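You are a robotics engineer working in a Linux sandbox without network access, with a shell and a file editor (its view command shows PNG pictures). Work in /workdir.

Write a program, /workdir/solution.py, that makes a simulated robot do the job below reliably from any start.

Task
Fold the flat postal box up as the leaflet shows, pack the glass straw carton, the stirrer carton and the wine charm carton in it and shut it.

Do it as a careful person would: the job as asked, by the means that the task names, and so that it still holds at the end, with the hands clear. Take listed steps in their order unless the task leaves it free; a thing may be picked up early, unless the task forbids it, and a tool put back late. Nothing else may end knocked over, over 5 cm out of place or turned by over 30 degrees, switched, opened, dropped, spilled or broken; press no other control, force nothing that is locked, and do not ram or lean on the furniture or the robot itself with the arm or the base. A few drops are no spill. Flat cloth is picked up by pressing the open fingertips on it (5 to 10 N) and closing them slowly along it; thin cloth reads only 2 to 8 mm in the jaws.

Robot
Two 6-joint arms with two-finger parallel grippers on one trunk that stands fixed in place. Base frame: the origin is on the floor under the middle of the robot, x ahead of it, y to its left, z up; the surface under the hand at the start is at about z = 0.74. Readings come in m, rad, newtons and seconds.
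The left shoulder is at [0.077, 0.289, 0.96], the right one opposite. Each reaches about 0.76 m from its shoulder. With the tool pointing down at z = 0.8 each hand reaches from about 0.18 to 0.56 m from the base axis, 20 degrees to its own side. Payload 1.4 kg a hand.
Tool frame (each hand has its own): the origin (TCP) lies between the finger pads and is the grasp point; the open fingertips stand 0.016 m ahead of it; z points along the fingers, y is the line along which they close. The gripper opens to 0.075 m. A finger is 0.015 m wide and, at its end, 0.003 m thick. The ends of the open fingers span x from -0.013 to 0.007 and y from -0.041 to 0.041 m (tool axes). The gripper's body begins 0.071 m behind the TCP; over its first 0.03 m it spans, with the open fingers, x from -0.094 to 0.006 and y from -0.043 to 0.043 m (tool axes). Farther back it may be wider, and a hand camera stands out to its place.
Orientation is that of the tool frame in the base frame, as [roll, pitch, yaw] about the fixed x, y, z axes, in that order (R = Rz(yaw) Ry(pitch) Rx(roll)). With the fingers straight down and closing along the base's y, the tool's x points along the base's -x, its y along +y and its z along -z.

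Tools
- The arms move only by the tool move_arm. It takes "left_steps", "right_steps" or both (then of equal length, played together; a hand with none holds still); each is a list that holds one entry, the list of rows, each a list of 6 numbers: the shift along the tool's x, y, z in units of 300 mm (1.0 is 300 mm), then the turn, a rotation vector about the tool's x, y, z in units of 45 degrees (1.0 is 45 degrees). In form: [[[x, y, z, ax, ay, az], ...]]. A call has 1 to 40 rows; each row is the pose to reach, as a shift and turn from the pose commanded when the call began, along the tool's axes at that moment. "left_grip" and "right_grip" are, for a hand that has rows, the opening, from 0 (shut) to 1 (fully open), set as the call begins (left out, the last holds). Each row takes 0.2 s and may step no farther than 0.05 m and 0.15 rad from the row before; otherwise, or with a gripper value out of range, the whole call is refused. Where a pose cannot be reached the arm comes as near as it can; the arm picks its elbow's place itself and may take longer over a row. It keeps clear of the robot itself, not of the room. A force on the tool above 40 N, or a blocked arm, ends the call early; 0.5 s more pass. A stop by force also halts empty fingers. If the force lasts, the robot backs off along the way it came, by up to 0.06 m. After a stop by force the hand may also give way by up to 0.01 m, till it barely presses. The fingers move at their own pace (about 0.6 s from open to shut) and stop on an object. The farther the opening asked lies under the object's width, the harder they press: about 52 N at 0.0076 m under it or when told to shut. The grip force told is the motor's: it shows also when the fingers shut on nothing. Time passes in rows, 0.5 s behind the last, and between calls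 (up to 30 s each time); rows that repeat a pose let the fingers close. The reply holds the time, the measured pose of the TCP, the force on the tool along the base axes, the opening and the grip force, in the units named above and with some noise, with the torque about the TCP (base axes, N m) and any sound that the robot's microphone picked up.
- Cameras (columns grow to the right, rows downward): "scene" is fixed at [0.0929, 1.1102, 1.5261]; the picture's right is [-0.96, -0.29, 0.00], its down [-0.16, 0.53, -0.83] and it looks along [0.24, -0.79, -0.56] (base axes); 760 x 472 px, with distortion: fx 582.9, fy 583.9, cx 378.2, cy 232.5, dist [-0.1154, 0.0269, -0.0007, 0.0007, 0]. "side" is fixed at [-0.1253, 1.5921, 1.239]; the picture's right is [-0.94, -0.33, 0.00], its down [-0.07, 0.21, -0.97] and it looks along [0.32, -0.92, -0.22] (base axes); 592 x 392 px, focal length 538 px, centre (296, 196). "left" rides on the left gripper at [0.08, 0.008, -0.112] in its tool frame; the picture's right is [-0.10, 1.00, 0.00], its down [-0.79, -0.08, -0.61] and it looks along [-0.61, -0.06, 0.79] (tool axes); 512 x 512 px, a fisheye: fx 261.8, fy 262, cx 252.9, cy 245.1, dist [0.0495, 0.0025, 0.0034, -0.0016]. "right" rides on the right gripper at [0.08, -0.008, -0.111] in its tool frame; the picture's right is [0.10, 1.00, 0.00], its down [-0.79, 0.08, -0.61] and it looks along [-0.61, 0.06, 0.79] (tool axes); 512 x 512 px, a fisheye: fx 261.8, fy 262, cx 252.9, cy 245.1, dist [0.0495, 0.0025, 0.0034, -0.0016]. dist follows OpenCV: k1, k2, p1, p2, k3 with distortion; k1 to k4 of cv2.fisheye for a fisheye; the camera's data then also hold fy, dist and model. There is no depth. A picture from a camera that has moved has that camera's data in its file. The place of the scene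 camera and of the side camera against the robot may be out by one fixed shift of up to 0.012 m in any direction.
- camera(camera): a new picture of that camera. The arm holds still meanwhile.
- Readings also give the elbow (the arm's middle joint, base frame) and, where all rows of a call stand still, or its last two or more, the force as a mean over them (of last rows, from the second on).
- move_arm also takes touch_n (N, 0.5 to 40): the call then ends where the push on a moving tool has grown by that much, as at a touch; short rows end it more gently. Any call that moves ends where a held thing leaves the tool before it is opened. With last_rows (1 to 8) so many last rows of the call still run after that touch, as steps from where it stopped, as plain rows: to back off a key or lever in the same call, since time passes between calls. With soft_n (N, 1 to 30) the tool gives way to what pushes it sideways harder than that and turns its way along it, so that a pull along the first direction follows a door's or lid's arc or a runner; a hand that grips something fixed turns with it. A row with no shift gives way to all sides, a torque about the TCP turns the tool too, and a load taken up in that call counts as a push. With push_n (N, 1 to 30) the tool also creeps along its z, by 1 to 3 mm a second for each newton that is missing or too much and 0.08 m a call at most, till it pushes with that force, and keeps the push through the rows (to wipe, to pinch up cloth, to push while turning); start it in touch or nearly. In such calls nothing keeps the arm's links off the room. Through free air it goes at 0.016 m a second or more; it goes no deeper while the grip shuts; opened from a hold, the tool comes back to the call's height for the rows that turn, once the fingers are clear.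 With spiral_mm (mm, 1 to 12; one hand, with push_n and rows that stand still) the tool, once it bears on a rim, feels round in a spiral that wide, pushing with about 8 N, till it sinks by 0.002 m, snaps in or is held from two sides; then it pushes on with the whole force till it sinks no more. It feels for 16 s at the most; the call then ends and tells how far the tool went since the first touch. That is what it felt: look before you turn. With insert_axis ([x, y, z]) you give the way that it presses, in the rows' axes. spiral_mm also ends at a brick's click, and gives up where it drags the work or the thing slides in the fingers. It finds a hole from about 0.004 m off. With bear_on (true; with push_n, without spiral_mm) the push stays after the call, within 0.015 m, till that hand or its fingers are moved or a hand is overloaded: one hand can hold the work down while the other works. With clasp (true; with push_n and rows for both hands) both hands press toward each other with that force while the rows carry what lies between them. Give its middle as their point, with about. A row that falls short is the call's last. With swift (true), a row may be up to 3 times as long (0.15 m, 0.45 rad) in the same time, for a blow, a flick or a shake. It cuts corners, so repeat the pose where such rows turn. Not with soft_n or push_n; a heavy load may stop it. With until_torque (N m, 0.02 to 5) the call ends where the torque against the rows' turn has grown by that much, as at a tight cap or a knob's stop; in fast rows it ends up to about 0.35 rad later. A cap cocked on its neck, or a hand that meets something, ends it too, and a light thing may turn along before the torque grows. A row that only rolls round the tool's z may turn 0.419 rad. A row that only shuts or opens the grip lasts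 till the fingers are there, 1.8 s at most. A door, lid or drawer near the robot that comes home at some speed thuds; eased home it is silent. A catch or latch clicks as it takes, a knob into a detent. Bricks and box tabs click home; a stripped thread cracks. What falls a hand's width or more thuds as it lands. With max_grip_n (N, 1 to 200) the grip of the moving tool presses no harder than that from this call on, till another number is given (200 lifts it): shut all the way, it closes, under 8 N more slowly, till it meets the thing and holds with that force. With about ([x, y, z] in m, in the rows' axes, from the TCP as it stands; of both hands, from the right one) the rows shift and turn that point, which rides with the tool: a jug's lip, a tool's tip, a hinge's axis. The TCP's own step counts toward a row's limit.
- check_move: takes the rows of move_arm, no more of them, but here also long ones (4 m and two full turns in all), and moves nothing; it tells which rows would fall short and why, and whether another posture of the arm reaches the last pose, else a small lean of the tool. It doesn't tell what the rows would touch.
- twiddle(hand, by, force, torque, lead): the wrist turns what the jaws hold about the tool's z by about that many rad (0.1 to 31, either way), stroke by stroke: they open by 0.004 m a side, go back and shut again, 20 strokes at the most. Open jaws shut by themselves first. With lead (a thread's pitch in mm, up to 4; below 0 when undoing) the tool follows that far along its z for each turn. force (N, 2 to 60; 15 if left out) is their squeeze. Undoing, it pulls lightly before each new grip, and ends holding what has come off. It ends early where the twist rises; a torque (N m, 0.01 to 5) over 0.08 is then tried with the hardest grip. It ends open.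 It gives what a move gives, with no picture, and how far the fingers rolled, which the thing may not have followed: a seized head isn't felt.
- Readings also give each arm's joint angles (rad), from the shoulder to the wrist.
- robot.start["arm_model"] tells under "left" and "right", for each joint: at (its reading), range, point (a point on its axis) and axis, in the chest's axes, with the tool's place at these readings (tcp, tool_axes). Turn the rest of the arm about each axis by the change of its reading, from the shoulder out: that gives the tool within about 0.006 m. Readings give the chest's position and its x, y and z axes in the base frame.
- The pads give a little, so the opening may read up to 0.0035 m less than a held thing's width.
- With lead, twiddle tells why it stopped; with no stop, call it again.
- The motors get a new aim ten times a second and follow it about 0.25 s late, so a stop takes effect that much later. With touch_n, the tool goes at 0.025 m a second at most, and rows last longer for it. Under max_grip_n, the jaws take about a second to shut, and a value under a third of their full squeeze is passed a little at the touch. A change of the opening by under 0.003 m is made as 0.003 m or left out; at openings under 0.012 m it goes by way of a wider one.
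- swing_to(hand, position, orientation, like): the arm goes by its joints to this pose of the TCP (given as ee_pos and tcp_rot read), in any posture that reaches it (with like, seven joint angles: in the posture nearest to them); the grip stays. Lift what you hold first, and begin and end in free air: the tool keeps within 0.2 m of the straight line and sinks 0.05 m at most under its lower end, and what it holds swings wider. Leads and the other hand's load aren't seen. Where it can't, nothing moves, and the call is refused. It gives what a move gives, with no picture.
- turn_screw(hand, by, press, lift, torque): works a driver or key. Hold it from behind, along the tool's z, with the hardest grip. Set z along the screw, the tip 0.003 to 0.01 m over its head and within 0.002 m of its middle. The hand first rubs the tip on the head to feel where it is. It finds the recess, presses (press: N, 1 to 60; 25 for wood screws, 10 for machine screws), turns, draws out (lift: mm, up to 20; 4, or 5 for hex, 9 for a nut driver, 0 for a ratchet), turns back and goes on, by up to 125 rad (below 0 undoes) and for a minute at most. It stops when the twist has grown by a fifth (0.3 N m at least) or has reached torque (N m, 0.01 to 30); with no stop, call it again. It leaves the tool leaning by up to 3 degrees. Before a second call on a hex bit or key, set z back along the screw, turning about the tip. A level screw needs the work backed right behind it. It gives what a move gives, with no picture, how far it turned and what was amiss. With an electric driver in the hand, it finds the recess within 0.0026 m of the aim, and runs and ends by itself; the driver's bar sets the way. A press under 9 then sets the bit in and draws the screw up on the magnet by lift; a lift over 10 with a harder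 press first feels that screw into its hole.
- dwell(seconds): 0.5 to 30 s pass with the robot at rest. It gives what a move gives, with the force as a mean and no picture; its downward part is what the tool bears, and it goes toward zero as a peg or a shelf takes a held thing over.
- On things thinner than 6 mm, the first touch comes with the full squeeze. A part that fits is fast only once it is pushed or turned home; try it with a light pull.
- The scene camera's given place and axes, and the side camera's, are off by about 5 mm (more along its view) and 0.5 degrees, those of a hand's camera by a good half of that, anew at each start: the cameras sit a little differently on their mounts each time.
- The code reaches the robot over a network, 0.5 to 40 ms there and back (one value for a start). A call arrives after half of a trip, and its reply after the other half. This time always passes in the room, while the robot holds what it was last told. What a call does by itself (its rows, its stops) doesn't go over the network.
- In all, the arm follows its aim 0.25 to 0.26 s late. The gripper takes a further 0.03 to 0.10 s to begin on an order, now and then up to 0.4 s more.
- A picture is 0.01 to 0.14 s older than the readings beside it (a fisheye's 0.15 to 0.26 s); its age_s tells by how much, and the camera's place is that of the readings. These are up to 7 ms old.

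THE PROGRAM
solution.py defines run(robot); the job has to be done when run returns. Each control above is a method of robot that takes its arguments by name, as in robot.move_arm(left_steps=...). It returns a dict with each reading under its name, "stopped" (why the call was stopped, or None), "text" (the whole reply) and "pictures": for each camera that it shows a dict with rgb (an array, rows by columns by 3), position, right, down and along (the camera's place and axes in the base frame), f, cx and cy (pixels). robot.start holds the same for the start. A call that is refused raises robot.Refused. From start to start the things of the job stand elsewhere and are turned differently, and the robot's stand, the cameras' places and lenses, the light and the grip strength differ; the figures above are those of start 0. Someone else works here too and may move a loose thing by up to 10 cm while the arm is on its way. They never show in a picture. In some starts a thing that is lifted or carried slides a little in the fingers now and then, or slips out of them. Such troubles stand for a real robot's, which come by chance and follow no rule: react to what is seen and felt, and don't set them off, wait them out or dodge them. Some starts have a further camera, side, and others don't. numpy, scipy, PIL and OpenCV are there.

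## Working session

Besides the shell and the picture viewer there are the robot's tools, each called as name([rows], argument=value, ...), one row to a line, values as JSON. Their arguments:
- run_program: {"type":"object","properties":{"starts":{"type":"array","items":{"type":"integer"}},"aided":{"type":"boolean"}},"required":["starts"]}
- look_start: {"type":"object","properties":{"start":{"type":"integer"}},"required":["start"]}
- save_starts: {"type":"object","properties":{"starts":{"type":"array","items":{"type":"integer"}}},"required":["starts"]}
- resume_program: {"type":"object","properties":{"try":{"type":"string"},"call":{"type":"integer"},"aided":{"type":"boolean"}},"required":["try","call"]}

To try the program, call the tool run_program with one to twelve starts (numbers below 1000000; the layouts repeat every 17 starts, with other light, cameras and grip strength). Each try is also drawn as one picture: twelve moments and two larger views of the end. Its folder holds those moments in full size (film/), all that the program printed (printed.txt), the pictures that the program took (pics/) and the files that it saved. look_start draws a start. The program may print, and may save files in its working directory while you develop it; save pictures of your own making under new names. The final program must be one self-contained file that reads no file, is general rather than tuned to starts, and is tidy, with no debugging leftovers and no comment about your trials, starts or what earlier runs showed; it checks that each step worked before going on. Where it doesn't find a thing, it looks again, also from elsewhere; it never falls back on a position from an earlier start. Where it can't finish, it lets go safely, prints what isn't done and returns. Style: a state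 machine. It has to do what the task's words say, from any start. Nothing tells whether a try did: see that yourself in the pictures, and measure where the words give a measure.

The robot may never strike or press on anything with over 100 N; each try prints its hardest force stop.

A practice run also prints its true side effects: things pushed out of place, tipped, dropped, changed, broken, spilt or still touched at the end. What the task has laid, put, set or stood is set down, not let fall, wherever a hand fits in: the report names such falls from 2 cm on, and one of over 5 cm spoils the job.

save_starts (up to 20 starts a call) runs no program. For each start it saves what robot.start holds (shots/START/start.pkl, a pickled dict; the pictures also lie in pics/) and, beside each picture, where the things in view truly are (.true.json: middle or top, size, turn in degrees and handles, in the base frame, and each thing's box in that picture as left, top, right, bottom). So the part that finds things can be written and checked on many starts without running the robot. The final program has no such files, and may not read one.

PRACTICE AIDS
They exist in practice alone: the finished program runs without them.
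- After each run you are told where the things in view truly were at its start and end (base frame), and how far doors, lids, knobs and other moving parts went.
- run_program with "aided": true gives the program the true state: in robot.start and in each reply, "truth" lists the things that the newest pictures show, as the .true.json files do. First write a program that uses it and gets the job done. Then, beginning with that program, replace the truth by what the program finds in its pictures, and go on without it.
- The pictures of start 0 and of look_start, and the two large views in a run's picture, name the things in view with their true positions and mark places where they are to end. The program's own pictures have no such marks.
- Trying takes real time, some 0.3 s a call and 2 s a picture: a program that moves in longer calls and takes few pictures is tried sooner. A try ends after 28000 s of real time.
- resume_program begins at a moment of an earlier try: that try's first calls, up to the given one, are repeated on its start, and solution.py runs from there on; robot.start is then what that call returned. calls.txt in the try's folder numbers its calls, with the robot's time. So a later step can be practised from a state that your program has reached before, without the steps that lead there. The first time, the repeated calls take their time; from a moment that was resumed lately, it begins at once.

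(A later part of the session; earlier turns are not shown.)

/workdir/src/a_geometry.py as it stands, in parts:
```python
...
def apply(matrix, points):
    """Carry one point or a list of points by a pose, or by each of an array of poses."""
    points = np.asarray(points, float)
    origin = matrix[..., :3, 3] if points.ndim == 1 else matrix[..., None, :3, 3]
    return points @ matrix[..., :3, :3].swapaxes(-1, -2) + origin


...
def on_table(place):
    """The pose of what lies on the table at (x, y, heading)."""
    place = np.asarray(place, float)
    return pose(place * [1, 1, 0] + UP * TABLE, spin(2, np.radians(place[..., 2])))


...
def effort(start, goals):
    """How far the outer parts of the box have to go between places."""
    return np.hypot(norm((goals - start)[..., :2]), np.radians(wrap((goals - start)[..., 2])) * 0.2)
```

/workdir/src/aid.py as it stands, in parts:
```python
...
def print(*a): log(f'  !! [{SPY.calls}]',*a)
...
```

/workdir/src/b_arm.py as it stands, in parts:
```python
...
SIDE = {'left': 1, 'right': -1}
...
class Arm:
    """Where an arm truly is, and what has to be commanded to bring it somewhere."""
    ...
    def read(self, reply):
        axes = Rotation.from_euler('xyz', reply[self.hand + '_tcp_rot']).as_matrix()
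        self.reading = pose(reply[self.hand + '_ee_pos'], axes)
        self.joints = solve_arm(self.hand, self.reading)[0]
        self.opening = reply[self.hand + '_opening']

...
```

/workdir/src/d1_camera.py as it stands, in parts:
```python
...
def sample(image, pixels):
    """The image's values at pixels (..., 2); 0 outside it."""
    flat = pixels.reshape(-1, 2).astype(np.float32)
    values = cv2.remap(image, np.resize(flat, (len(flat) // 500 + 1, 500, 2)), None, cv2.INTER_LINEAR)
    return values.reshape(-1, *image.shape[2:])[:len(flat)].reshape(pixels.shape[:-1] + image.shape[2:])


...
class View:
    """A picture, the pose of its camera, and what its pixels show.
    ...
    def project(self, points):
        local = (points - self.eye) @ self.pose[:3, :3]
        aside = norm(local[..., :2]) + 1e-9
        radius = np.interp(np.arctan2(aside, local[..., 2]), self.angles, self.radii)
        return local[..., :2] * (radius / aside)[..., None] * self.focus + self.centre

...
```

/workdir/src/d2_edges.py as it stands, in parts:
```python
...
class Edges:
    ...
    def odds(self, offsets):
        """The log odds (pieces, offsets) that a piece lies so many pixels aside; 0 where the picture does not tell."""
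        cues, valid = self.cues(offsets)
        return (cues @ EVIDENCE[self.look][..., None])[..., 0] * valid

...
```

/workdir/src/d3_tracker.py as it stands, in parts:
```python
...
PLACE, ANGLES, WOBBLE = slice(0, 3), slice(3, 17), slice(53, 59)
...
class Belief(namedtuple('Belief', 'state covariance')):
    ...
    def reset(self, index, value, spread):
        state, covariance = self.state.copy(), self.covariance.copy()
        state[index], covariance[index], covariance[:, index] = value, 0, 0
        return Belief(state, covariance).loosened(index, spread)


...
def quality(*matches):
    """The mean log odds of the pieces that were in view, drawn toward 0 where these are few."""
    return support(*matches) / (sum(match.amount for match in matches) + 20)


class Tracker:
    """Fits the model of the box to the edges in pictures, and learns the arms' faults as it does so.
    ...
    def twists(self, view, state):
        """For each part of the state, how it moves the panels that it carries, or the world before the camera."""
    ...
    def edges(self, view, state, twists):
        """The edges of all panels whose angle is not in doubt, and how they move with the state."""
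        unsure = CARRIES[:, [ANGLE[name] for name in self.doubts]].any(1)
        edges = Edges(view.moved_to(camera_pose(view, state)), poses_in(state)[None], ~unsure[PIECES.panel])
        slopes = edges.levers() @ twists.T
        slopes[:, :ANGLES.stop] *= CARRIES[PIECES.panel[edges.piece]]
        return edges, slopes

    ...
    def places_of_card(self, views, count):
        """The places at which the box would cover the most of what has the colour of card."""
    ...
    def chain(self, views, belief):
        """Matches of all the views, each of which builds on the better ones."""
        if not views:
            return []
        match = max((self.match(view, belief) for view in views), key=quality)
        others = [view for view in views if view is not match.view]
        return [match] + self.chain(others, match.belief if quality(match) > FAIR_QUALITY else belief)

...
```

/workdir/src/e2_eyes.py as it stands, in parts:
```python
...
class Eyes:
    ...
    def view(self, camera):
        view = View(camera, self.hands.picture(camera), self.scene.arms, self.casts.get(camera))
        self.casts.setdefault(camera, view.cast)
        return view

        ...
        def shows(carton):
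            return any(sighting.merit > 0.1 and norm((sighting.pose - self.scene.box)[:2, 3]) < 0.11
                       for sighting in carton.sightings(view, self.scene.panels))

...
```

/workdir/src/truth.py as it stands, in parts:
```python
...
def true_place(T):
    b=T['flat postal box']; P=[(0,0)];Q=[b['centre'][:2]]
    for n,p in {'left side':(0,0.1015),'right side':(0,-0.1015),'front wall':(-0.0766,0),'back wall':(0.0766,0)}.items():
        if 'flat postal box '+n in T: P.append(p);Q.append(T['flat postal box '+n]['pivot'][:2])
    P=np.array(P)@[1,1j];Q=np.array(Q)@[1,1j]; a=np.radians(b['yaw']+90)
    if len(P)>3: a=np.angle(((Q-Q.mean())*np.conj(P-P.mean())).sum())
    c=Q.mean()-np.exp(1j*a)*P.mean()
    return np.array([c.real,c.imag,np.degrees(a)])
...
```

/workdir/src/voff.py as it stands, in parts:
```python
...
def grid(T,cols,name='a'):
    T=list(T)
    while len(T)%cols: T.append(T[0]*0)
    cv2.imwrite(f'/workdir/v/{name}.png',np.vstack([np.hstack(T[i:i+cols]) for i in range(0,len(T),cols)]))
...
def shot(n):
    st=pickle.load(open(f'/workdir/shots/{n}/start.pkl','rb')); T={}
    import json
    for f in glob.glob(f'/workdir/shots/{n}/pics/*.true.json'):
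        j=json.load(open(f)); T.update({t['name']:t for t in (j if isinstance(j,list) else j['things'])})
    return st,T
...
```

save_starts(starts=[320,321,322,323,324,325,326,327,328,329,330,331,332,333,334,335,336,337,338,339])

```text
shots/320: start.pkl, pics/000_scene.true.json, pics/000_right.true.json, pics/000_left.true.json, pics/000_side.true.json
shots/321: start.pkl, pics/000_scene.true.json, pics/000_right.true.json, pics/000_left.true.json, pics/000_side.true.json
shots/322: start.pkl, pics/000_scene.true.json, pics/000_right.true.json, pics/000_left.true.json, pics/000_side.true.json
shots/323: start.pkl, pics/000_scene.true.json, pics/000_right.true.json, pics/000_left.true.json, pics/000_side.true.json
shots/324: start.pkl, pics/000_scene.true.json, pics/000_right.true.json, pics/000_left.true.json, pics/000_side.true.json
shots/325: start.pkl, pics/000_scene.true.json, pics/000_right.true.json, pics/000_left.true.json, pics/000_side.true.json
shots/326: start.pkl, pics/000_scene.true.json, pics/000_right.true.json, pics/000_left.true.json, pics/000_side.true.json
shots/327: start.pkl, pics/000_scene.true.json, pics/000_right.true.json, pics/000_left.true.json, pics/000_side.true.json
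shots/328: start.pkl, pics/000_scene.true.json, pics/000_right.true.json, pics/000_left.true.json, pics/000_side.true.json
shots/329: start.pkl, pics/000_scene.true.json, pics/000_right.true.json, pics/000_left.true.json, pics/000_side.true.json
shots/330: start.pkl, pics/000_scene.true.json, pics/000_right.true.json, pics/000_left.true.json, pics/000_side.true.json
shots/331: start.pkl, pics/000_scene.true.json, pics/000_right.true.json, pics/000_left.true.json, pics/000_side.true.json
shots/332: start.pkl, pics/000_scene.true.json, pics/000_right.true.json, pics/000_left.true.json, pics/000_side.true.json
shots/333: start.pkl, pics/000_scene.true.json, pics/000_right.true.json, pics/000_left.true.json, pics/000_side.true.json
shots/334: start.pkl, pics/000_scene.true.json, pics/000_right.true.json, pics/000_left.true.json, pics/000_side.true.json
shots/335: start.pkl, pics/000_scene.true.json, pics/000_right.true.json, pics/000_left.true.json, pics/000_side.true.json
shots/336: start.pkl, pics/000_scene.true.json, pics/000_right.true.json, pics/000_left.true.json, pics/000_side.true.json
shots/337: start.pkl, pics/000_scene.true.json, pics/000_right.true.json, pics/000_left.true.json, pics/000_side.true.json
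shots/338: start.pkl, pics/000_scene.true.json, pics/000_right.true.json, pics/000_left.true.json, pics/000_side.true.json
shots/339: start.pkl, pics/000_scene.true.json, pics/000_right.true.json, pics/000_left.true.json, pics/000_side.true.json
```

save_starts(starts=[340,341,342,343,344,345,346,347,348,349,350,351,352,353,354,355,356,357,358,359])

```text
shots/340: start.pkl, pics/000_scene.true.json, pics/000_right.true.json, pics/000_left.true.json, pics/000_side.true.json
shots/341: start.pkl, pics/000_scene.true.json, pics/000_right.true.json, pics/000_left.true.json, pics/000_side.true.json
shots/342: start.pkl, pics/000_scene.true.json, pics/000_right.true.json, pics/000_left.true.json, pics/000_side.true.json
shots/343: start.pkl, pics/000_scene.true.json, pics/000_right.true.json, pics/000_left.true.json, pics/000_side.true.json
shots/344: start.pkl, pics/000_scene.true.json, pics/000_right.true.json, pics/000_left.true.json, pics/000_side.true.json
shots/345: start.pkl, pics/000_scene.true.json, pics/000_right.true.json, pics/000_left.true.json, pics/000_side.true.json
shots/346: start.pkl, pics/000_scene.true.json, pics/000_right.true.json, pics/000_left.true.json, pics/000_side.true.json
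shots/347: start.pkl, pics/000_scene.true.json, pics/000_right.true.json, pics/000_left.true.json, pics/000_side.true.json
shots/348: start.pkl, pics/000_scene.true.json, pics/000_right.true.json, pics/000_left.true.json, pics/000_side.true.json
shots/349: start.pkl, pics/000_scene.true.json, pics/000_right.true.json, pics/000_left.true.json, pics/000_side.true.json
shots/350: start.pkl, pics/000_scene.true.json, pics/000_right.true.json, pics/000_left.true.json, pics/000_side.true.json
shots/351: start.pkl, pics/000_scene.true.json, pics/000_right.true.json, pics/000_left.true.json, pics/000_side.true.json
shots/352: start.pkl, pics/000_scene.true.json, pics/000_right.true.json, pics/000_left.true.json, pics/000_side.true.json
shots/353: start.pkl, pics/000_scene.true.json, pics/000_right.true.json, pics/000_left.true.json, pics/000_side.true.json
shots/354: start.pkl, pics/000_scene.true.json, pics/000_right.true.json, pics/000_left.true.json, pics/000_side.true.json
shots/355: start.pkl, pics/000_scene.true.json, pics/000_right.true.json, pics/000_left.true.json, pics/000_side.true.json
shots/356: start.pkl, pics/000_scene.true.json, pics/000_right.true.json, pics/000_left.true.json, pics/000_side.true.json
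shots/357: start.pkl, pics/000_scene.true.json, pics/000_right.true.json, pics/000_left.true.json, pics/000_side.true.json
shots/358: start.pkl, pics/000_scene.true.json, pics/000_right.true.json, pics/000_left.true.json, pics/000_side.true.json
shots/359: start.pkl, pics/000_scene.true.json, pics/000_right.true.json, pics/000_left.true.json, pics/000_side.true.json
```

save_starts(starts=[360,361,362,363,364,365,366,367,368,369,370,371,372,373,374,375,376,377,378,71])

```text
shots/360: start.pkl, pics/000_scene.true.json, pics/000_right.true.json, pics/000_left.true.json, pics/000_side.true.json
shots/361: start.pkl, pics/000_scene.true.json, pics/000_right.true.json, pics/000_left.true.json, pics/000_side.true.json
shots/362: start.pkl, pics/000_scene.true.json, pics/000_right.true.json, pics/000_left.true.json, pics/000_side.true.json
shots/363: start.pkl, pics/000_scene.true.json, pics/000_right.true.json, pics/000_left.true.json, pics/000_side.true.json
shots/364: start.pkl, pics/000_scene.true.json, pics/000_right.true.json, pics/000_left.true.json, pics/000_side.true.json
shots/365: start.pkl, pics/000_scene.true.json, pics/000_right.true.json, pics/000_left.true.json, pics/000_side.true.json
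shots/366: start.pkl, pics/000_scene.true.json, pics/000_right.true.json, pics/000_left.true.json, pics/000_side.true.json
shots/367: start.pkl, pics/000_scene.true.json, pics/000_right.true.json, pics/000_left.true.json, pics/000_side.true.json
shots/368: start.pkl, pics/000_scene.true.json, pics/000_right.true.json, pics/000_left.true.json, pics/000_side.true.json
shots/369: start.pkl, pics/000_scene.true.json, pics/000_right.true.json, pics/000_left.true.json, pics/000_side.true.json
shots/370: start.pkl, pics/000_scene.true.json, pics/000_right.true.json, pics/000_left.true.json, pics/000_side.true.json
shots/371: start.pkl, pics/000_scene.true.json, pics/000_right.true.json, pics/000_left.true.json, pics/000_side.true.json
shots/372: start.pkl, pics/000_scene.true.json, pics/000_right.true.json, pics/000_left.true.json, pics/000_side.true.json
shots/373: start.pkl, pics/000_scene.true.json, pics/000_right.true.json, pics/000_left.true.json, pics/000_side.true.json
shots/374: start.pkl, pics/000_scene.true.json, pics/000_right.true.json, pics/000_left.true.json, pics/000_side.true.json
shots/375: start.pkl, pics/000_scene.true.json, pics/000_right.true.json, pics/000_left.true.json, pics/000_side.true.json
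shots/376: start.pkl, pics/000_scene.true.json, pics/000_right.true.json, pics/000_left.true.json, pics/000_side.true.json
shots/377: start.pkl, pics/000_scene.true.json, pics/000_right.true.json, pics/000_left.true.json, pics/000_side.true.json
shots/378: start.pkl, pics/000_scene.true.json, pics/000_right.true.json, pics/000_left.true.json, pics/000_side.true.json
shots/71: start.pkl, pics/000_scene.true.json, pics/000_right.true.json, pics/000_left.true.json, pics/000_side.true.json
```

```bash
cd /workdir/src; cat truth.py; cat > v43.py <<'E'
# quality at the true place, and the search, in the start pictures
exec(open('/workdir/src/voff.py').read())
import os
part=int(sys.argv[1]); out={}
N=sorted(int(d) for d in os.listdir('/workdir/shots') if d.isdigit())
for n in N[part::2]:
    st,T=shot(n); A={h:Arm(h,st) for h in SIDE}; tr=Tracker(A); tp=true_place(T)
    V=[View(c,st['pictures'][c],A) for c in ('scene','left','right')]
    m={x.view.name:x for x in tr.chain(V,tr.belief.reset(PLACE,tp,[0.003,0.003,1]))}
    P=list(tr.places_of_card(V,14)); e=[effort(tp,p) for p in P]
    sat=[]
    for v,c in zip(V,('scene','left','right')):
        px=v.project(apply(on_table(tp),np.mgrid[-0.18:0.3:20j,-0.15:0.15:12j,0:0:1j].reshape(3,-1).T)); ok=v.shows(v.open,px)
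        rgb=sample(st['pictures'][c]['rgb'],px)[ok]; sat.append((rgb[:,0]>250).mean() if ok.any() else 0)
    print(n,n%17,' '.join(f'{c[0]} {quality(m[c]):.2f}/{m[c].amount:.0f}' for c in ('scene','left','right')),f'all {quality(*m.values()):.2f} near {min(e):.2f}#{np.argmin(e)} sat',np.round(sat,2),'cast',*[np.round(v.cast,2) for v in V],flush=True)
E
(OMP_NUM_THREADS=1 python3 v43.py 0 > /tmp/q0.txt & OMP_NUM_THREADS=1 python3 v43.py 1 > /tmp/q1.txt; wait); cat /tmp/q0.txt /tmp/q1.txt | sort -k10 -n | head -45; cat /tmp/q0.txt /tmp/q1.txt | wc -l
```

```text
# ---- development only: the true state
LONG={'front wall':'front','wall top':'top','inner wall':'inner','left side':'side_l','right side':'side_r','left front ear':'ear_lf','right front ear':'ear_rf','left back ear':'ear_lb','right back ear':'ear_rb','back wall':'back','lid':'lid','left lid wing':'wing_l','right lid wing':'wing_r','lid flap':'flap'}
def true_angles(T): return {LONG[n[16:]]:t['now'] for n,t in T.items() if 'now' in t and n[16:] in LONG}
def true_place(T):
    b=T['flat postal box']; P=[(0,0)];Q=[b['centre'][:2]]
    for n,p in {'left side':(0,0.1015),'right side':(0,-0.1015),'front wall':(-0.0766,0),'back wall':(0.0766,0)}.items():
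        if 'flat postal box '+n in T: P.append(p);Q.append(T['flat postal box '+n]['pivot'][:2])
    P=np.array(P)@[1,1j];Q=np.array(Q)@[1,1j]; a=np.radians(b['yaw']+90)
    if len(P)>3: a=np.angle(((Q-Q.mean())*np.conj(P-P.mean())).sum())
    c=Q.mean()-np.exp(1j*a)*P.mean()
    return np.array([c.real,c.imag,np.degrees(a)])
def true_room(T,skip=()):
    cells=Room.cells(); taken=np.zeros(Room.SHAPE,bool); T=dict(T)
    if 'white order tray' not in T and 'stirrer carton' in T:
        C=[t for n,t in T.items() if 'carton' in n and 'size' in t]; T['white order tray']=dict(centre=np.mean([t['centre'] for t in C],0)-UP*0.007,yaw=C[0]['yaw'],size=[0.18,0.24,0.012])
    for n,t in T.items():
        if ('carton' in n and 'size' in t or 'tray' in n) and n not in skip:
            taken|=(np.abs((cells-t['centre'])@about(UP,t['yaw']))<np.array(t['size'])/2+0.003).all(-1)
    return Room(taken,[0,0.22])
343 3 s 0.66/111 l 0.34/179 r -0.18/44 all 0.40 near 0.01#1 sat [0. 0. 0.] cast [-0.05 -0.08] [-0.05 -0.08] [-0.09 -0.15]
71 3 s 0.19/90 l 0.68/194 r -0.31/43 all 0.42 near 0.10#0 sat [0.85 0.   0.89] cast [-0.11 -0.14] [-0.08 -0.17] [-0.14 -0.13]
330 7 s 0.60/204 l 0.35/137 r 0.12/56 all 0.48 near 0.02#1 sat [0. 0. 0.] cast [-0.   -0.07] [ 0.01 -0.04] [-0.06 -0.08]
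329 6 s 0.42/136 l 0.54/193 r 0.00/0 all 0.51 near 0.25#13 sat [0. 0. 0.] cast [-0.06 -0.06] [-0.07 -0.05] [ 0.01 -0.07]
364 7 s 0.71/184 l 0.19/155 r 0.44/73 all 0.51 near 0.03#0 sat [0. 0. 0.] cast [-0.09 -0.06] [-0.09 -0.11] [-0.1 -0.1]
350 10 s 0.71/184 l 0.22/156 r 0.48/68 all 0.53 near 0.01#1 sat [0. 0. 0.] cast [-0.06 -0.09] [-0.01 -0.07] [-0.11 -0.14]
305 16 s 0.31/91 l 0.61/201 r 0.55/61 all 0.57 near 0.03#0 sat [0. 0. 0.] cast [-0.12 -0.12] [-0.06 -0.07] [-0.04 -0.06]
316 10 s 0.55/180 l 0.50/145 r 0.49/75 all 0.57 near 0.02#4 sat [0. 0. 0.] cast [-0.04 -0.1 ] [-0.03 -0.08] [-0.06 -0.1 ]
311 5 s 0.59/183 l 0.62/245 r 0.10/52 all 0.58 near 0.02#1 sat [0. 0. 0.] cast [-0.09 -0.15] [-0.09 -0.17] [ 0.02 -0.05]
113 11 s 0.71/121 l 0.65/220 r -0.05/58 all 0.60 near 0.02#0 sat [0. 0. 0.] cast [-0.09 -0.09] [-0.07 -0.09] [-0.06 -0.09]
360 3 s 0.98/193 l 0.06/161 r 0.57/52 all 0.61 near 0.01#0 sat [0. 0. 0.] cast [-0.04 -0.05] [-0.02 -0.06] [-0.06 -0.08]
100 15 s 0.60/173 l 0.74/197 r 0.07/69 all 0.62 near 0.03#0 sat [0. 0. 0.] cast [-0.11 -0.17] [-0.1  -0.17] [-0.1  -0.18]
108 6 s 0.83/175 l 0.58/209 r -0.06/60 all 0.62 near 0.02#1 sat [0. 0. 0.] cast [-0.11 -0.14] [-0.07 -0.13] [-0.1  -0.18]
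115 13 s 0.57/64 l 0.54/185 r 0.59/137 all 0.62 near 0.01#3 sat [0. 0. 0.] cast [-0.06 -0.15] [-0.08 -0.13] [-0.02 -0.1 ]
313 7 s 0.64/180 l 0.28/152 r 1.05/54 all 0.62 near 0.02#6 sat [0. 0. 0.] cast [ 0.   -0.01] [0. 0.] [-0.02 -0.02]
377 3 s 0.79/192 l 0.37/182 r 0.48/49 all 0.62 near 0.01#0 sat [0. 0. 0.] cast [-0.03  0.  ] [-0.01 -0.  ] [0.05 0.02]
356 16 s 0.43/56 l 0.60/211 r 0.54/33 all 0.63 near 0.02#0 sat [0. 0. 0.] cast [-0.06 -0.09] [ 0.02 -0.02] [ 0.   -0.08]
361 4 s 0.71/197 l 0.43/189 r 0.61/44 all 0.63 near 0.02#3 sat [0. 0. 0.] cast [-0.01 -0.09] [-0.03 -0.11] [-0.05 -0.16]
362 5 s 0.78/160 l 0.56/224 r 0.11/46 all 0.63 near 0.02#0 sat [0. 0. 0.] cast [-0.05 -0.11] [-0.09 -0.14] [-0.04 -0.1 ]
13 13 s 0.56/82 l 0.61/186 r 0.56/138 all 0.64 near 0.01#1 sat [0. 0. 0.] cast [-0.05 -0.12] [ 0.   -0.08] [-0.06 -0.11]
319 13 s 0.61/106 l 0.61/183 r 0.51/112 all 0.64 near 0.02#0 sat [0. 0. 0.] cast [-0.08 -0.14] [-0.07 -0.13] [-0.09 -0.14]
354 14 s 0.79/177 l 0.40/161 r 0.56/123 all 0.64 near 0.02#1 sat [0. 0. 0.] cast [ 0.   -0.05] [ 0.   -0.06] [-0.03 -0.09]
369 12 s 0.60/190 l 0.74/186 r 0.35/107 all 0.65 near 0.02#0 sat [0.   0.44 0.  ] cast [ 0.05 -0.03] [-0.03 -0.09] [-0.1  -0.14]
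348 8 s 0.84/191 l 0.45/169 r 0.50/143 all 0.66 near 0.02#0 sat [0. 0. 0.] cast [-0.06 -0.16] [-0.06 -0.17] [-0.05 -0.15]
114 12 s 0.91/191 l 0.26/170 r 0.68/151 all 0.67 near 0.03#0 sat [0. 0. 0.] cast [-0.05 -0.02] [0.03 0.02] [-0.04 -0.01]
374 0 s 0.44/88 l 0.71/213 r 0.61/165 all 0.67 near 0.01#0 sat [0. 0. 0.] cast [-0.08 -0.15] [-0.1  -0.15] [-0.07 -0.13]
6 6 s 0.57/162 l 0.76/229 r 0.24/46 all 0.67 near 0.02#1 sat [0. 0. 0.] cast [-0.13 -0.15] [-0.05 -0.09] [-0.06 -0.15]
331 8 s 1.11/133 l 0.54/172 r 0.30/140 all 0.69 near 0.02#1 sat [0. 0. 0.] cast [-0.08 -0.09] [-0.08 -0.08] [-0.11 -0.1 ]
5 5 s 0.75/183 l 0.70/219 r 0.02/43 all 0.69 near 0.02#1 sat [0. 0. 0.] cast [-0.05 -0.06] [-0.05 -0.06] [ 0.02 -0.02]
118 16 s 0.71/156 l 0.70/183 r -0.09/17 all 0.70 near 0.01#1 sat [0. 0. 0.] cast [-0.03 -0.07] [-0.08 -0.09] [-0.16 -0.18]
110 8 s 0.85/142 l 0.54/176 r 0.60/135 all 0.71 near 0.02#1 sat [0. 0. 0.] cast [-0.05 -0.07] [-0.01 -0.06] [-0.05 -0.07]
3 3 s 0.90/207 l 0.59/174 r 0.12/62 all 0.71 near 0.01#1 sat [0. 0. 0.] cast [-0.05 -0.06] [-0.01 -0.04] [-0.04 -0.09]
309 3 s 0.80/92 l 0.64/168 r 0.35/52 all 0.71 near 0.02#3 sat [0. 0. 0.] cast [-0.04 -0.09] [-0.07 -0.11] [-0.04 -0.08]
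328 5 s 0.65/181 l 0.70/246 r 0.64/144 all 0.71 near 0.02#0 sat [0. 0. 0.] cast [-0.02 -0.1 ] [-0.04 -0.09] [-0.04 -0.11]
337 14 s 0.88/230 l 0.33/172 r 0.73/90 all 0.71 near 0.02#2 sat [0. 0. 0.] cast [-0.07 -0.12] [-0.11 -0.14] [-0.17 -0.2 ]
323 0 s 1.06/214 l 0.40/189 r 0.48/147 all 0.72 near 0.02#0 sat [0. 0. 0.] cast [-0.05 -0.05] [-0.03 -0.04] [-0.03 -0.05]
338 15 s 0.86/186 l 0.48/184 r 0.57/33 all 0.72 near 0.03#0 sat [0. 0. 0.] cast [-0.07 -0.07] [-0.03 -0.06] [-0.05 -0.07]
342 2 s 0.70/127 l 0.57/156 r 0.73/140 all 0.72 near 0.01#1 sat [0. 0. 0.] cast [-0.06 -0.09] [-0.05 -0.09] [-0.08 -0.11]
7 7 s 0.88/201 l 0.66/161 r 0.30/100 all 0.72 near 0.03#4 sat [0. 0. 0.] cast [-0.05 -0.06] [-0.06 -0.09] [-0.06 -0.1 ]
366 9 s 0.86/207 l 0.52/201 r 0.66/150 all 0.73 near 0.02#0 sat [0. 0. 0.] cast [-0.11 -0.18] [-0.08 -0.16] [-0.13 -0.18]
10 10 s 0.97/186 l 0.55/177 r 0.34/79 all 0.74 near 0.01#1 sat [0.   0.   0.01] cast [-0.08 -0.07] [-0.11 -0.11] [-0.09 -0.11]
339 16 s 1.13/224 l 0.23/187 r 0.52/60 all 0.74 near 0.01#0 sat [0. 0. 0.] cast [-0.05 -0.04] [-0.08 -0.06] [-0.04 -0.05]
105 3 s 0.71/195 l 0.77/176 r 0.38/49 all 0.75 near 0.02#1 sat [0. 0. 0.] cast [-0.1  -0.12] [-0.11 -0.11] [-0.1  -0.12]
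112 10 s 0.90/183 l 0.56/176 r 0.52/72 all 0.75 near 0.03#0 sat [0. 0. 0.] cast [-0.1  -0.13] [-0.06 -0.1 ] [-0.12 -0.17]
351 11 s 0.89/182 l 0.59/227 r 0.01/6 all 0.75 near 0.02#0 sat [0.   0.   0.06] cast [-0.08 -0.12] [-0.02 -0.1 ] [-0.04 -0.13]
117
```

```bash
cd /workdir/src; cat > v44.py <<'E'
exec(open('/workdir/src/voff.py').read())
TT=[]
for n in map(int,sys.argv[2:]):
    st,T=shot(n); A={h:Arm(h,st) for h in SIDE}; tr=Tracker(A); tp=true_place(T)
    V=[View(c,st['pictures'][c],A) for c in ('scene','left','right')]
    m={x.view.name:x for x in tr.chain(V,tr.belief.reset(PLACE,tp,[0.003,0.003,1]))}
    x=m[sys.argv[1]]; ed,_=tr.edges(x.view,x.belief.state,tr.twists(x.view,x.belief.state))
    im=cv2.resize(st['pictures'][x.view.name]['rgb'][...,::-1],None,fx=1.3,fy=1.3,interpolation=cv2.INTER_CUBIC)
    o=ed.odds(np.array([-1,0,1])).max(1)
    for p,oo,w in zip(ed.pixel,o,ed.weight):
        if w: cv2.circle(im,tuple(np.int32((p*1.3+0.15)*16)),20,(0,200,0) if oo>0.7 else (0,255,255) if oo>-0.3 else (0,0,255),-1,cv2.LINE_AA,4)
    print(n,round(quality(x),2),{int(l):(int((ed.look==l).sum()),round(float(o[ed.look==l].mean()),2)) for l in set(ed.look)})
    cv2.putText(im,str(n),(10,30),0,1,(255,255,255),2); TT.append(im[:400] if x.view.arm else im[150:550,100:765])
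grid(TT,3)
E
python3 v44.py left 343 330 329 364 350 360 313 339 114
```

```text
343 0.34 {0: (19, 0.7), 1: (36, 0.2), 2: (129, 0.81), 4: (95, 0.23)}
330 0.35 {0: (25, 0.75), 1: (36, 0.37), 2: (129, 0.6), 4: (89, 0.03)}
329 0.54 {0: (12, 0.73), 1: (36, 0.47), 2: (129, 0.84), 4: (102, 0.57)}
364 0.19 {0: (25, 0.51), 1: (36, 0.18), 2: (129, 0.56), 4: (89, -0.0)}
350 0.22 {0: (38, 0.57), 1: (36, 0.38), 2: (129, 0.57), 4: (76, -0.06)}
360 0.06 {0: (50, 0.03), 1: (36, 0.14), 2: (129, 0.5), 4: (64, -0.05)}
313 0.28 {0: (25, 0.51), 1: (36, 0.32), 2: (129, 0.55), 4: (89, 0.23)}
339 0.23 {0: (12, 0.38), 1: (36, 0.21), 2: (129, 0.75), 4: (102, 0.07)}
114 0.26 {0: (32, 0.36), 1: (36, 0.3), 2: (129, 0.65), 4: (82, 0.14)}
```

View /workdir/v/a.png

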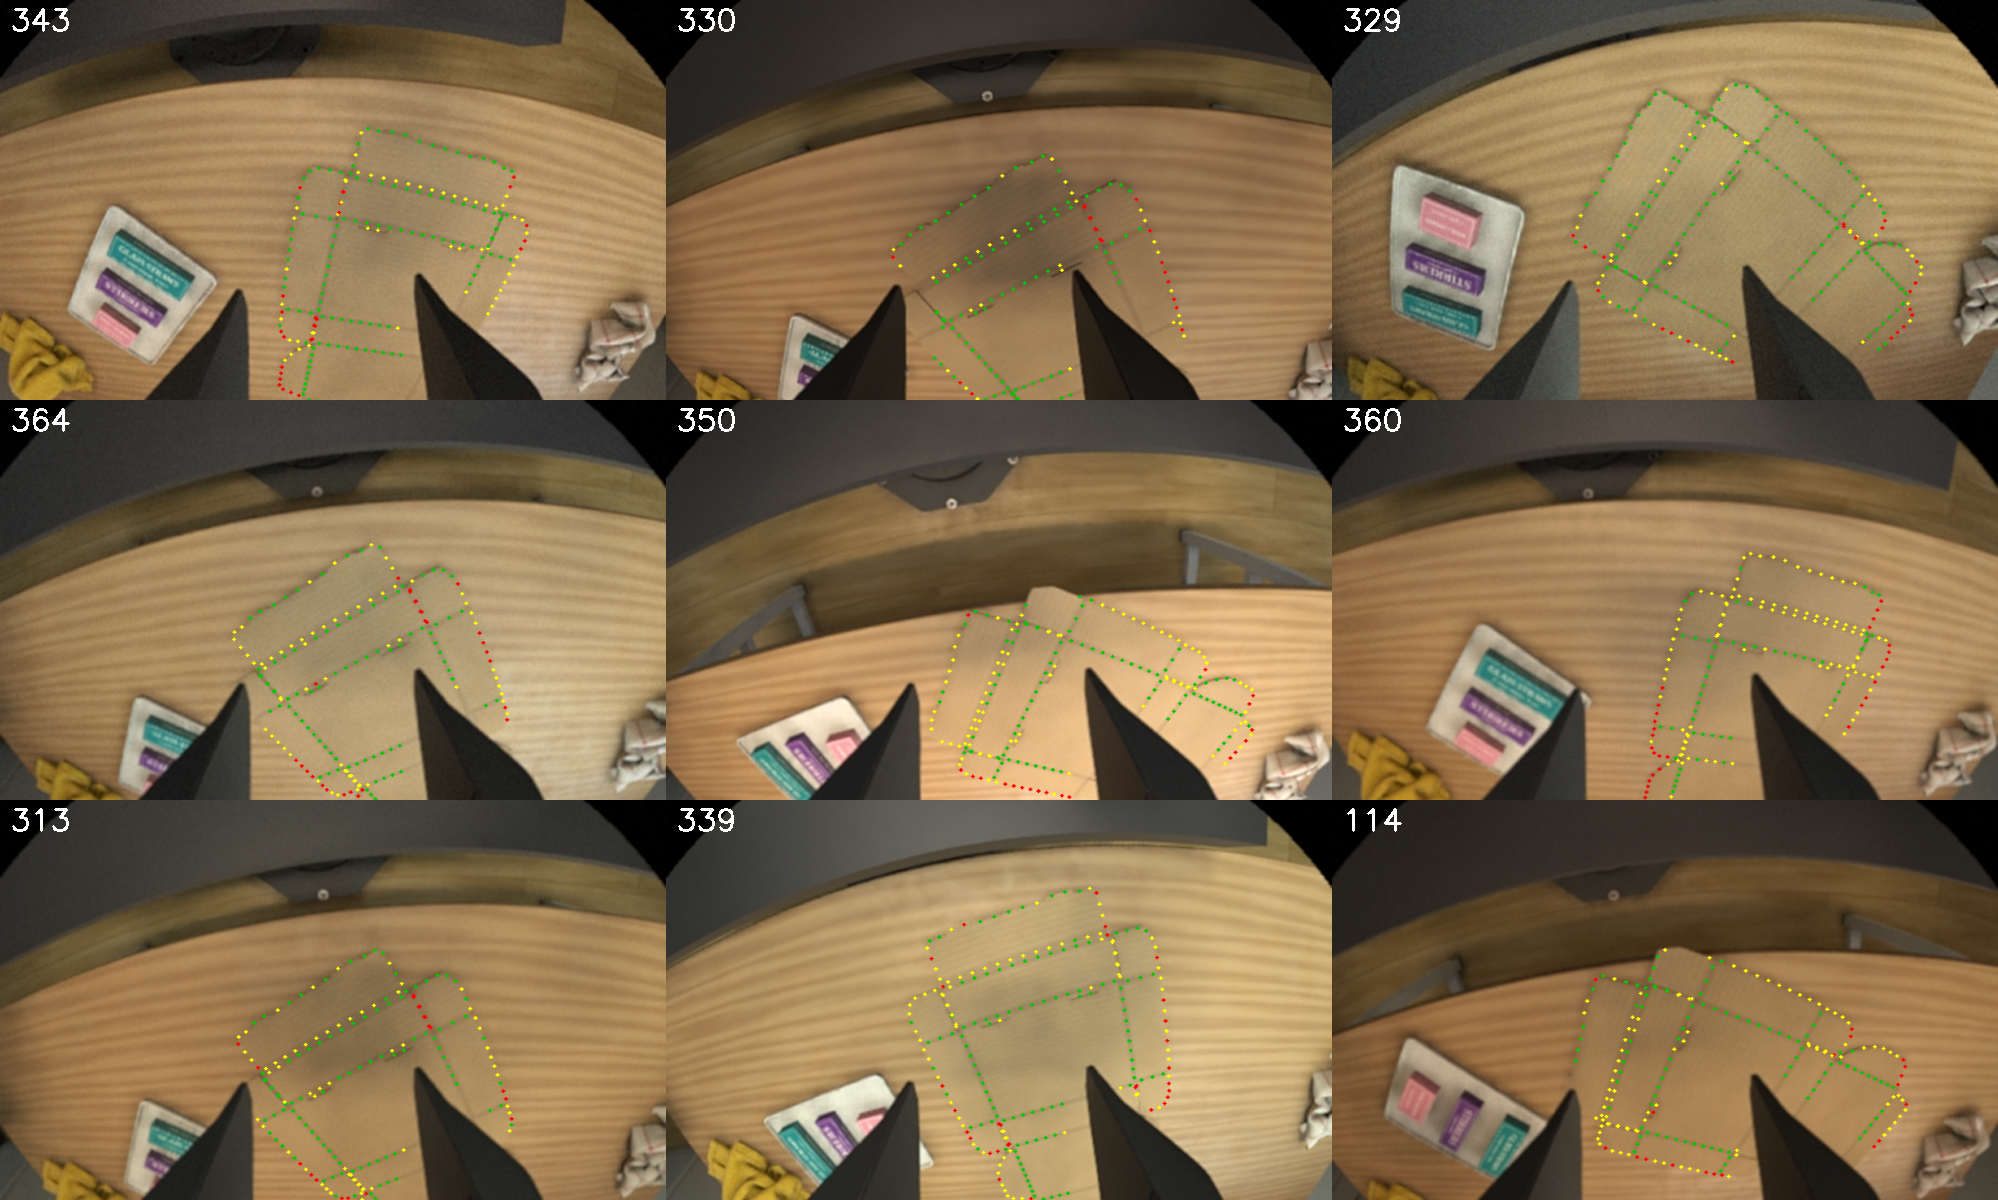

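```bash
cd /workdir/src; cat b_arm.py; python3 tr.py 119_start84 505 530 front,top,inner right | cut -c1-200; grep -n "reac" ../runs/119_start84/log.txt | head -4
```

```text
# ======================================================================== the arms

SIDE = {'left': 1, 'right': -1}
OTHER = {'left': 'right', 'right': 'left'}
SHOULDER = {hand: np.array([0.06, 0.3 * side, 0.96]) for hand, side in SIDE.items()}
LIMITS = np.array([[-2.58, -1.535, 0.035, -1.535, 0.035, -2.059],
                   [3.01, 2.059, 3.054, 1.535, 3.106, 2.059]])
UPPER_ARM, FOREARM, WRIST = 0.264, np.array([0.245, 0, 0.06]), 0.074
FLANGE, TOOL = about(Y, 90), np.array([0.044, 0, 0.1663])
TIP = np.array([0, 0, 0.015])
WIDE = 0.075
DOWN = frame(-UP, -X)

STIFFNESS = np.array([80, 80, 80, 11, 10.5, 10])            # N m per rad that the command is ahead
DRAG = np.array([4.5, 12.5, 9, 8, 8.5, 6]) * 1e-3           # rad by which friction keeps a joint behind
FLEX = np.array([1.5, 0.7, 0.7, 4.3, 2.8, 3]) * 1e-3        # rad per N m that the readings do not show
PLAY = np.array([3.3, 0.6, 0, 0.2, 1.1, 0.4]) * 1e-3        # rad of backlash
MASSES = np.array([1.3, 0.9, 0.45, 0.35, 0.65])

# An arm's faults: the zeros of its joints, then shift and turn of its shoulder and of its camera's mount.
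USUAL_FAULTS = np.r_[np.zeros(8), -0.002, -0.002, -0.015, np.zeros(7)]
FAULT_SPREAD = np.r_[8, 14, 10, 33, 26, 30, 9, 3, 3, 4, 5, 2, 3, 2, 3, 5, 5, 5] * 1e-3

Links = namedtuple('Links', 'shoulder elbow wrist centre wrist_axes tool')


def limit_margin(joints):
    return np.minimum(joints - LIMITS[0], LIMITS[1] - joints).min(-1)


def solve_arm(hand, tool):
    """The joints for tool poses, and how far these are from a limit (below 0: out of reach)."""
    side, axes = SIDE[hand], tool[..., :3, :3]
    centre = tool[..., :3, 3] - axes @ TOOL - SHOULDER[hand]
    swing = np.arctan2(centre[..., 1], centre[..., 0])
    local = spin(2, -swing) @ axes @ FLANGE.T
    pitch = (np.arctan2(-local[..., 2, 0], local[..., 0, 0]) + np.pi / 2) % (2 * np.pi) - np.pi / 2
    yaw = np.arcsin(np.clip(local[..., 1, 0], -1, 1))
    roll = np.arctan2(-local[..., 1, 2], local[..., 1, 1])
    out = norm(centre[..., :2]) - 0.02 - WRIST * np.cos(pitch)
    up = centre[..., 2] + WRIST * np.sin(pitch)
    span, forearm = np.hypot(out, up), norm(FOREARM)
    bend = np.arccos(np.clip((span ** 2 - UPPER_ARM ** 2 - forearm ** 2) / (2 * UPPER_ARM * forearm), -1, 1))
    lift = np.arctan2(out, up) - np.arctan2(forearm * np.sin(bend), UPPER_ARM + forearm * np.cos(bend))
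    elbow = bend + np.arctan2(FOREARM[2], FOREARM[0])
    joints = np.stack([-side * swing, lift, elbow, pitch - lift - elbow + np.pi / 2,
                       np.pi / 2 + side * yaw, -side * roll], -1)
    return joints, np.minimum(limit_margin(joints), (UPPER_ARM + forearm - 0.009 - span) * 10)


def links_at(hand, joints):
    side = SIDE[hand]
    swing, lift, elbow, pitch, yaw, roll = np.moveaxis(joints, -1, 0)
    base = spin(2, -side * swing)
    forearm = base @ spin(1, lift + elbow - np.pi / 2)
    wrist_axes = forearm @ spin(1, pitch)
    axes = wrist_axes @ spin(2, side * (yaw - np.pi / 2)) @ spin(0, -side * roll) @ FLANGE
    shoulder = SHOULDER[hand] + base[..., 0] * 0.02
    elbow = shoulder + (base @ spin(1, lift))[..., 2] * UPPER_ARM
    wrist = elbow + forearm @ FOREARM
    centre = wrist + wrist_axes[..., 0] * WRIST
    return Links(shoulder, elbow, wrist, centre, wrist_axes, pose(centre + axes @ TOOL, axes))


def joint_lines(hand, links):
    """The axes of the six joints, and a point on each."""
    side, level = SIDE[hand], links.wrist_axes[..., 1]
    axes = -side * UP, level, level, level, side * links.wrist_axes[..., 2], -side * links.tool[..., :3, 2]
    points = SHOULDER[hand], links.shoulder, links.elbow, links.wrist, links.centre, links.centre
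    return np.stack(np.broadcast_arrays(*axes), -2), np.stack(np.broadcast_arrays(*points), -2)


def jacobian(hand, joints):
    """One row for each joint: the shift and the turn that it gives the tool."""
    links = links_at(hand, joints)
    axes, points = joint_lines(hand, links)
    return np.concatenate([cross(axes, links.tool[..., None, :3, 3] - points), axes], -1)


def weight_torques(hand, joints):
    links = links_at(hand, joints)
    axes, points = joint_lines(hand, links)
    middles = np.vstack([(points[1:4] + points[2:5]) / 2, links.centre + links.tool[:3, 2] * 0.02,
                         apply(links.tool, [-0.038, 0, -0.09])])
    levers = np.array([MASSES[j:] @ (middles[j:] - points[j + 1]) for j in range(5)])
    return np.r_[0, (cross(levers, -9.81 * UP) * axes[1:]).sum(1)]


def shoulder_fault(hand, faults):
    turn = rotation(faults[9:12])
    return pose(SHOULDER[hand] + faults[6:9] - turn @ SHOULDER[hand], turn)


def true_tool(hand, faults, joints):
    return shoulder_fault(hand, faults) @ links_at(hand, joints + faults[:6]).tool


def _gripper_balls():
    """Rows of x, y, z, radius, and the side to which the ball goes as the jaws open."""
    balls = []
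    for z, thickness, belly, count in ((0.013, 0.003, -0.005, 2), (0, 0.005, -0.016, 2), (-0.018, 0.009, -0.031, 3),
                                       (-0.038, 0.016, -0.048, 4), (-0.056, 0.024, -0.05, 3)):
        radius = thickness / 2
        balls += [(x, side * radius, z, radius, side)
                  for x in np.linspace(belly + radius, 0.007 - radius, count) for side in (1, -1)]
    balls += [(x, y, -0.085, 0.019, 0) for x in (-0.078, -0.044, -0.01) for y in (-0.028, 0, 0.028)]
    balls += [(-0.044, 0, -0.12, 0.033, 0), (-0.044, 0, -0.16, 0.036, 0), (0.01, 0, -0.122, 0.012, 0),
              (0.04, 0, -0.122, 0.012, 0), (0.085, 0, -0.118, 0.024, 0)]
    return np.array(balls)


# For keeping clear, an arm is a set of balls: first the fingers, then the rest of the gripper, then the links.
GRIPPER = _gripper_balls()
FINGERS = np.count_nonzero(GRIPPER[:, 4])
RADII = np.r_[GRIPPER[:, 3], 0.035, 0.036, 0.04, [0.036] * 5, [0.045] * 3]
BULK = np.r_[0:FINGERS:3, FINGERS:len(RADII)]
GIRTH = RADII[BULK] + 0.005 * (BULK >= len(GRIPPER))


def gripper_balls(tool, opening):
    return apply(tool, GRIPPER[:, :3] + np.multiply.outer(opening / 2, GRIPPER[:, 4:] * Y))


def arm_balls(hand, joints, opening):
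    shoulder, elbow, wrist, centre, wrist_axes, tool = links_at(hand, joints)
    knee = elbow + 0.03 * unit(elbow - (shoulder + wrist) / 2)
    balls = [centre + wrist_axes[..., 2] * 0.05, (wrist + centre) / 2 + wrist_axes[..., 2] * 0.03, wrist]
    balls += [wrist + (knee - wrist) * share for share in np.linspace(0.15, 0.95, 5)]
    balls += [elbow + (shoulder - elbow) * share for share in (0, 0.18, 0.36)]
    return np.concatenate([gripper_balls(tool, opening), np.stack(balls, -2)], -2)


def apart(arms, others):
    """The gap between each arm of `arms` (..., balls, 3) and the nearest of all the `others`."""
    balls, others = arms[..., BULK, :], others[..., BULK, :].reshape(-1, 3)
    gaps = cdist(balls.reshape(-1, 3), others) - np.resize(GIRTH, len(others))
    return (gaps.min(1).reshape(balls.shape[:-1]) - GIRTH).min(-1)


class Way:
    """The tool's point `at` stands at `point`, with the tool's `axes`, and pushes with `force` and `torque`."""

    def __init__(self, point, axes, force=NOTHING, at=TIP, torque=NOTHING):
        self.point, self.axes, self.force, self.at, self.torque = np.array(point, float), axes, force, at, torque

    @property
    def tool(self):
        return pose(self.point - self.axes @ self.at, self.axes)

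    @property
    def wrench(self):
        return np.concatenate([self.force, cross(self.axes @ self.at, self.force) + self.torque])

    def within(self, matrix):
        axes = matrix[:3, :3]
        return Way(apply(matrix, self.point), axes @ self.axes, axes @ self.force, self.at, axes @ self.torque)

    def shifted(self, shift=NOTHING):
        """This way, shifted and without its push."""
        return Way(self.point + shift, self.axes, at=self.at)

    def pushing(self, force):
        return Way(self.point, self.axes, force, self.at)

    def adjusted(self, shift, force=NOTHING):
        return Way(self.point + shift, self.axes, self.force + force, self.at, self.torque)

    def withdrawn(self, distance):
        return self.shifted(-self.axes[:, 2] * distance)

    def toward(self, goal, share):
        point = apply(self.tool, goal.at)
        torque = self.torque + cross(self.point - point, self.force)
        axes = rotation(rotation_vector(goal.axes @ self.axes.T) * share) @ self.axes
        return Way(point + (goal.point - point) * share, axes, self.force + (goal.force - self.force) * share,
                   goal.at, torque + (goal.torque - torque) * share)

    def steps_to(self, goal, step, turn):
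        """Ways up to the goal, of which none is far from the last or pushes much harder."""
        ramp = 1 if norm(self.force) < 1.5 and norm(goal.force) < 4.5 else 2.5
        count = max(1, norm(goal.point - apply(self.tool, goal.at)) / step, norm(goal.force - self.force) / ramp,
                    norm(goal.tool[:3, 3] - self.tool[:3, 3]) / 0.03,
                    norm(rotation_vector(goal.axes @ self.axes.T)) / turn)
        count = int(np.ceil(count - 1e-6))
        return [self.toward(goal, (k + 1) / count) for k in range(count)]


def way_of(tool):
    return Way(apply(tool, TIP), tool[:3, :3])


class Arm:
    """Where an arm truly is, and what has to be commanded to bring it somewhere."""

    def __init__(self, hand, reply):
        self.hand, self.faults = hand, USUAL_FAULTS.copy()
        self.sense, self.grip = np.zeros(6), WIDE
        self.read(reply)
        self.forget_aim()

    def read(self, reply):
        axes = Rotation.from_euler('xyz', reply[self.hand + '_tcp_rot']).as_matrix()
        self.reading = pose(reply[self.hand + '_ee_pos'], axes)
        self.joints = solve_arm(self.hand, self.reading)[0]
        self.opening = reply[self.hand + '_opening']

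    def forget_aim(self):
        """Take the readings for the command, as the robot does after a stop."""
        self.command, self.aimed, self.torques, self.adrift = self.reading, self.joints, np.zeros(6), True
        self.way = way_of(self.tool)

    @property
    def bent_joints(self):
        return self.joints + FLEX * (weight_torques(self.hand, self.joints) - self.torques) - PLAY * self.sense

    @property
    def tool(self):
        return true_tool(self.hand, self.faults, self.bent_joints)

    @property
    def point(self):
        """Where the point of the tool that is being steered has got to."""
        return apply(self.tool, self.way.at)

    @property
    def balls(self):
        """The arm as it stands and as it is commanded: the robot keeps the other arm clear of both."""
        return arm_balls(self.hand, solve_arm(self.hand, np.array([self.way.tool, self.command]))[0], self.opening)

    @property
    def true_balls(self):
        balls = arm_balls(self.hand, self.bent_joints + self.faults[:6], self.opening)
        return apply(shoulder_fault(self.hand, self.faults), balls)

    def camera_correction(self, faults):
        """What carries the hand camera's pose, as it is given, to the true one."""
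        return true_tool(self.hand, faults, self.bent_joints) @ nudge(faults[12:]) @ inverse(self.reading)

    def aim(self, way, sense=None):
        """The pose to command for a way; it makes up for the arm's faults, friction and give."""
        joints = solve_arm(self.hand, inverse(shoulder_fault(self.hand, self.faults)) @ way.tool)[0] - self.faults[:6]
        self.torques = jacobian(self.hand, joints) @ way.wrench
        joints = joints - FLEX * (weight_torques(self.hand, joints) - self.torques)
        self.sense = np.clip(self.sense + ((joints - self.aimed) / 0.002 if sense is None else sense), -1, 1)
        self.aimed, self.way = joints, way
        return links_at(self.hand, joints + (DRAG + PLAY) * self.sense + self.torques / STIFFNESS).tool


505 mo 90 70 105 box(5.0,-4.7,0.0) | r [-70.5 3.1 12.6] e[2.4 0.4 1.8] F[0. 0. 0.] o12.5 
506 mo 90 70 105 box(5.8,-4.9,0.2) | r [-68.1 3.5 13. ] e[ 0.7 -0. 1.4] F[0. 0. 0.] o12.5 
507 mo 90 70 105 box(6.1,-4.8,0.1) 
508 mo 90 70 106 box(5.7,-4.5,-0.1) | r [-68.1 3.5 13. ] e[ 2. 8.8 -11.7] F[ 0. 0. -18.] o13.3 
509 mo 90 70 106 box(9.8,-2.7,-0.3) | r [-63.2 9.1 6.6] e[ 0.1 -2.9 1.2] F[0. 0. 0.] o12.5 
510 mo 90 71 109 box(11.5,-3.2,-0.3) | r [-63.2 9.1 6.6] e[ 0.2 -2.9 1.3] F[0. 0. 0.] o8.7 
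511 mo 90 70 109 box(11.5,-3.2,-0.3) | r [-63.2 9.1 6.6] e[ 2.8 -0.5 1.3] F[0. 0. 0.] o13.7 
512 mo 90 70 109 box(11.5,-3.2,-0.3) | r [-63. 6.2 13. ] e[-0.4 0.7 -1.9] F[0. 0. 0.] o13.7 
513 mo 90 70 110 box(11.5,-3.2,-0.3) | r [-63. 6.2 13. ] e[ 2.5 -2.7 3.7] F[0. 0. 0.] o8.7 
514 mo 90 75 106 box(11.2,-2.9,-0.0) | r [-63. 6.2 13. ] e[ -2.7 5.9 -10.1] F[ 0. 0. -18.] o9.1 
515 mo 90 76 105 box(11.2,-2.7,-0.0) | r [-60. 11.3 8.9] e[-3. -5. 2.5] F[0. 0. 0.] o9.1 
516 mo 90 76 104 box(13.1,-0.5,0.1) | r [-60. 11.3 8.9] e[-1.8 -3. 1.7] F[0. 0. 0.] o8.7 
517 mo 90 77 102 box(14.1,0.0,0.0) | r [-60. 11.3 8.9] e[ 1.1 -0.6 1.8] F[0. 0. 0.] o13.7 
518 mo 90 77 102 box(14.4,-0.1,-0.2) | r [-59.3 10.5 13. ] e[-0.6 -1.3 3. ] F[0. 0. 0.] o13.7 
519 mo 90 78 102 box(16.9,-0.2,-0.0) | r [-59.3 10.5 13. ] e[ 4.3 -3.6 10.2] F[0. 0. 0.] o9.1 
520 mo 90 79 102 box(16.9,-0.2,-0.0) | r [-59.3 10.5 13. ] e[ 0. 7. -5.2] F[ 0. 0. -18.] o9.1 
521 mo 90 79 101 box(16.9,-0.2,-0.0) | r [-56. 14.8 13.9] e[-1.2 1.5 -3.3] F[0. 0. 0.] o9.1 
522 mo 90 80 101 box(16.9,-0.2,-0.0) 
523 mo 90 80 100 box(16.9,-0.2,-0.0) | r [-51.4 16.4 12.5] e[ 2.1 2.2 -2. ] F[0. 0. 0.] o9.1 
524 mo 90 80 99 box(16.0,0.3,-0.1) | r [-51.4 16.4 12.5] e[ -8.4 5.9 -10.5] F[0. 0. 0.] o30.8 
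525 mo 90 80 99 box(16.0,0.3,-0.1) | r [-51.6 36. 95.3] e[ -6.2 -11.6 -93.4] F[0. 0. 0.] o30.8 
526 mo 90 80 99 box(16.0,0.3,-0.1) | r [-59.8 22.3 4. ] e[ 2.1 2.2 -2. ] F[0. 0. 0.] o30.8 
527 mo 90 80 99 box(16.0,0.3,-0.1) | r [-59.8 22.3 4. ] e[-9.2 -0.3 -0.6] F[0. 0. 0.] o52.4 
528 mo 90 80 99 box(16.0,0.3,-0.1) | r [-58.8 41.1 87.2] e[-10.1 -19.1 -83.8] F[0. 0. 0.] o52.4 
529 mo 90 80 99 box(16.0,0.3,-0.1) 
530 mo 90 80 99 box(16.0,0.3,-0.1) 
39:   [521] right hand out of reac: row 2 (row 2: the arm would meet the robot's body; short by 0.02 m and 0.052 rad)
40:   [522] right hand out of reac: row 1 (row 1: the arm would meet the robot's body; short by 0.021 m and 0.052 rad)
42:   [523] right hand out of reac: row 1 (row 1: the arm would meet the robot's body; short by 0.013 m and 0.017 rad)
43:   [525] right hand out of reac: row 1 (row 1: the arm would meet the robot's body; short by 0.021 m and 0.0 rad)
```

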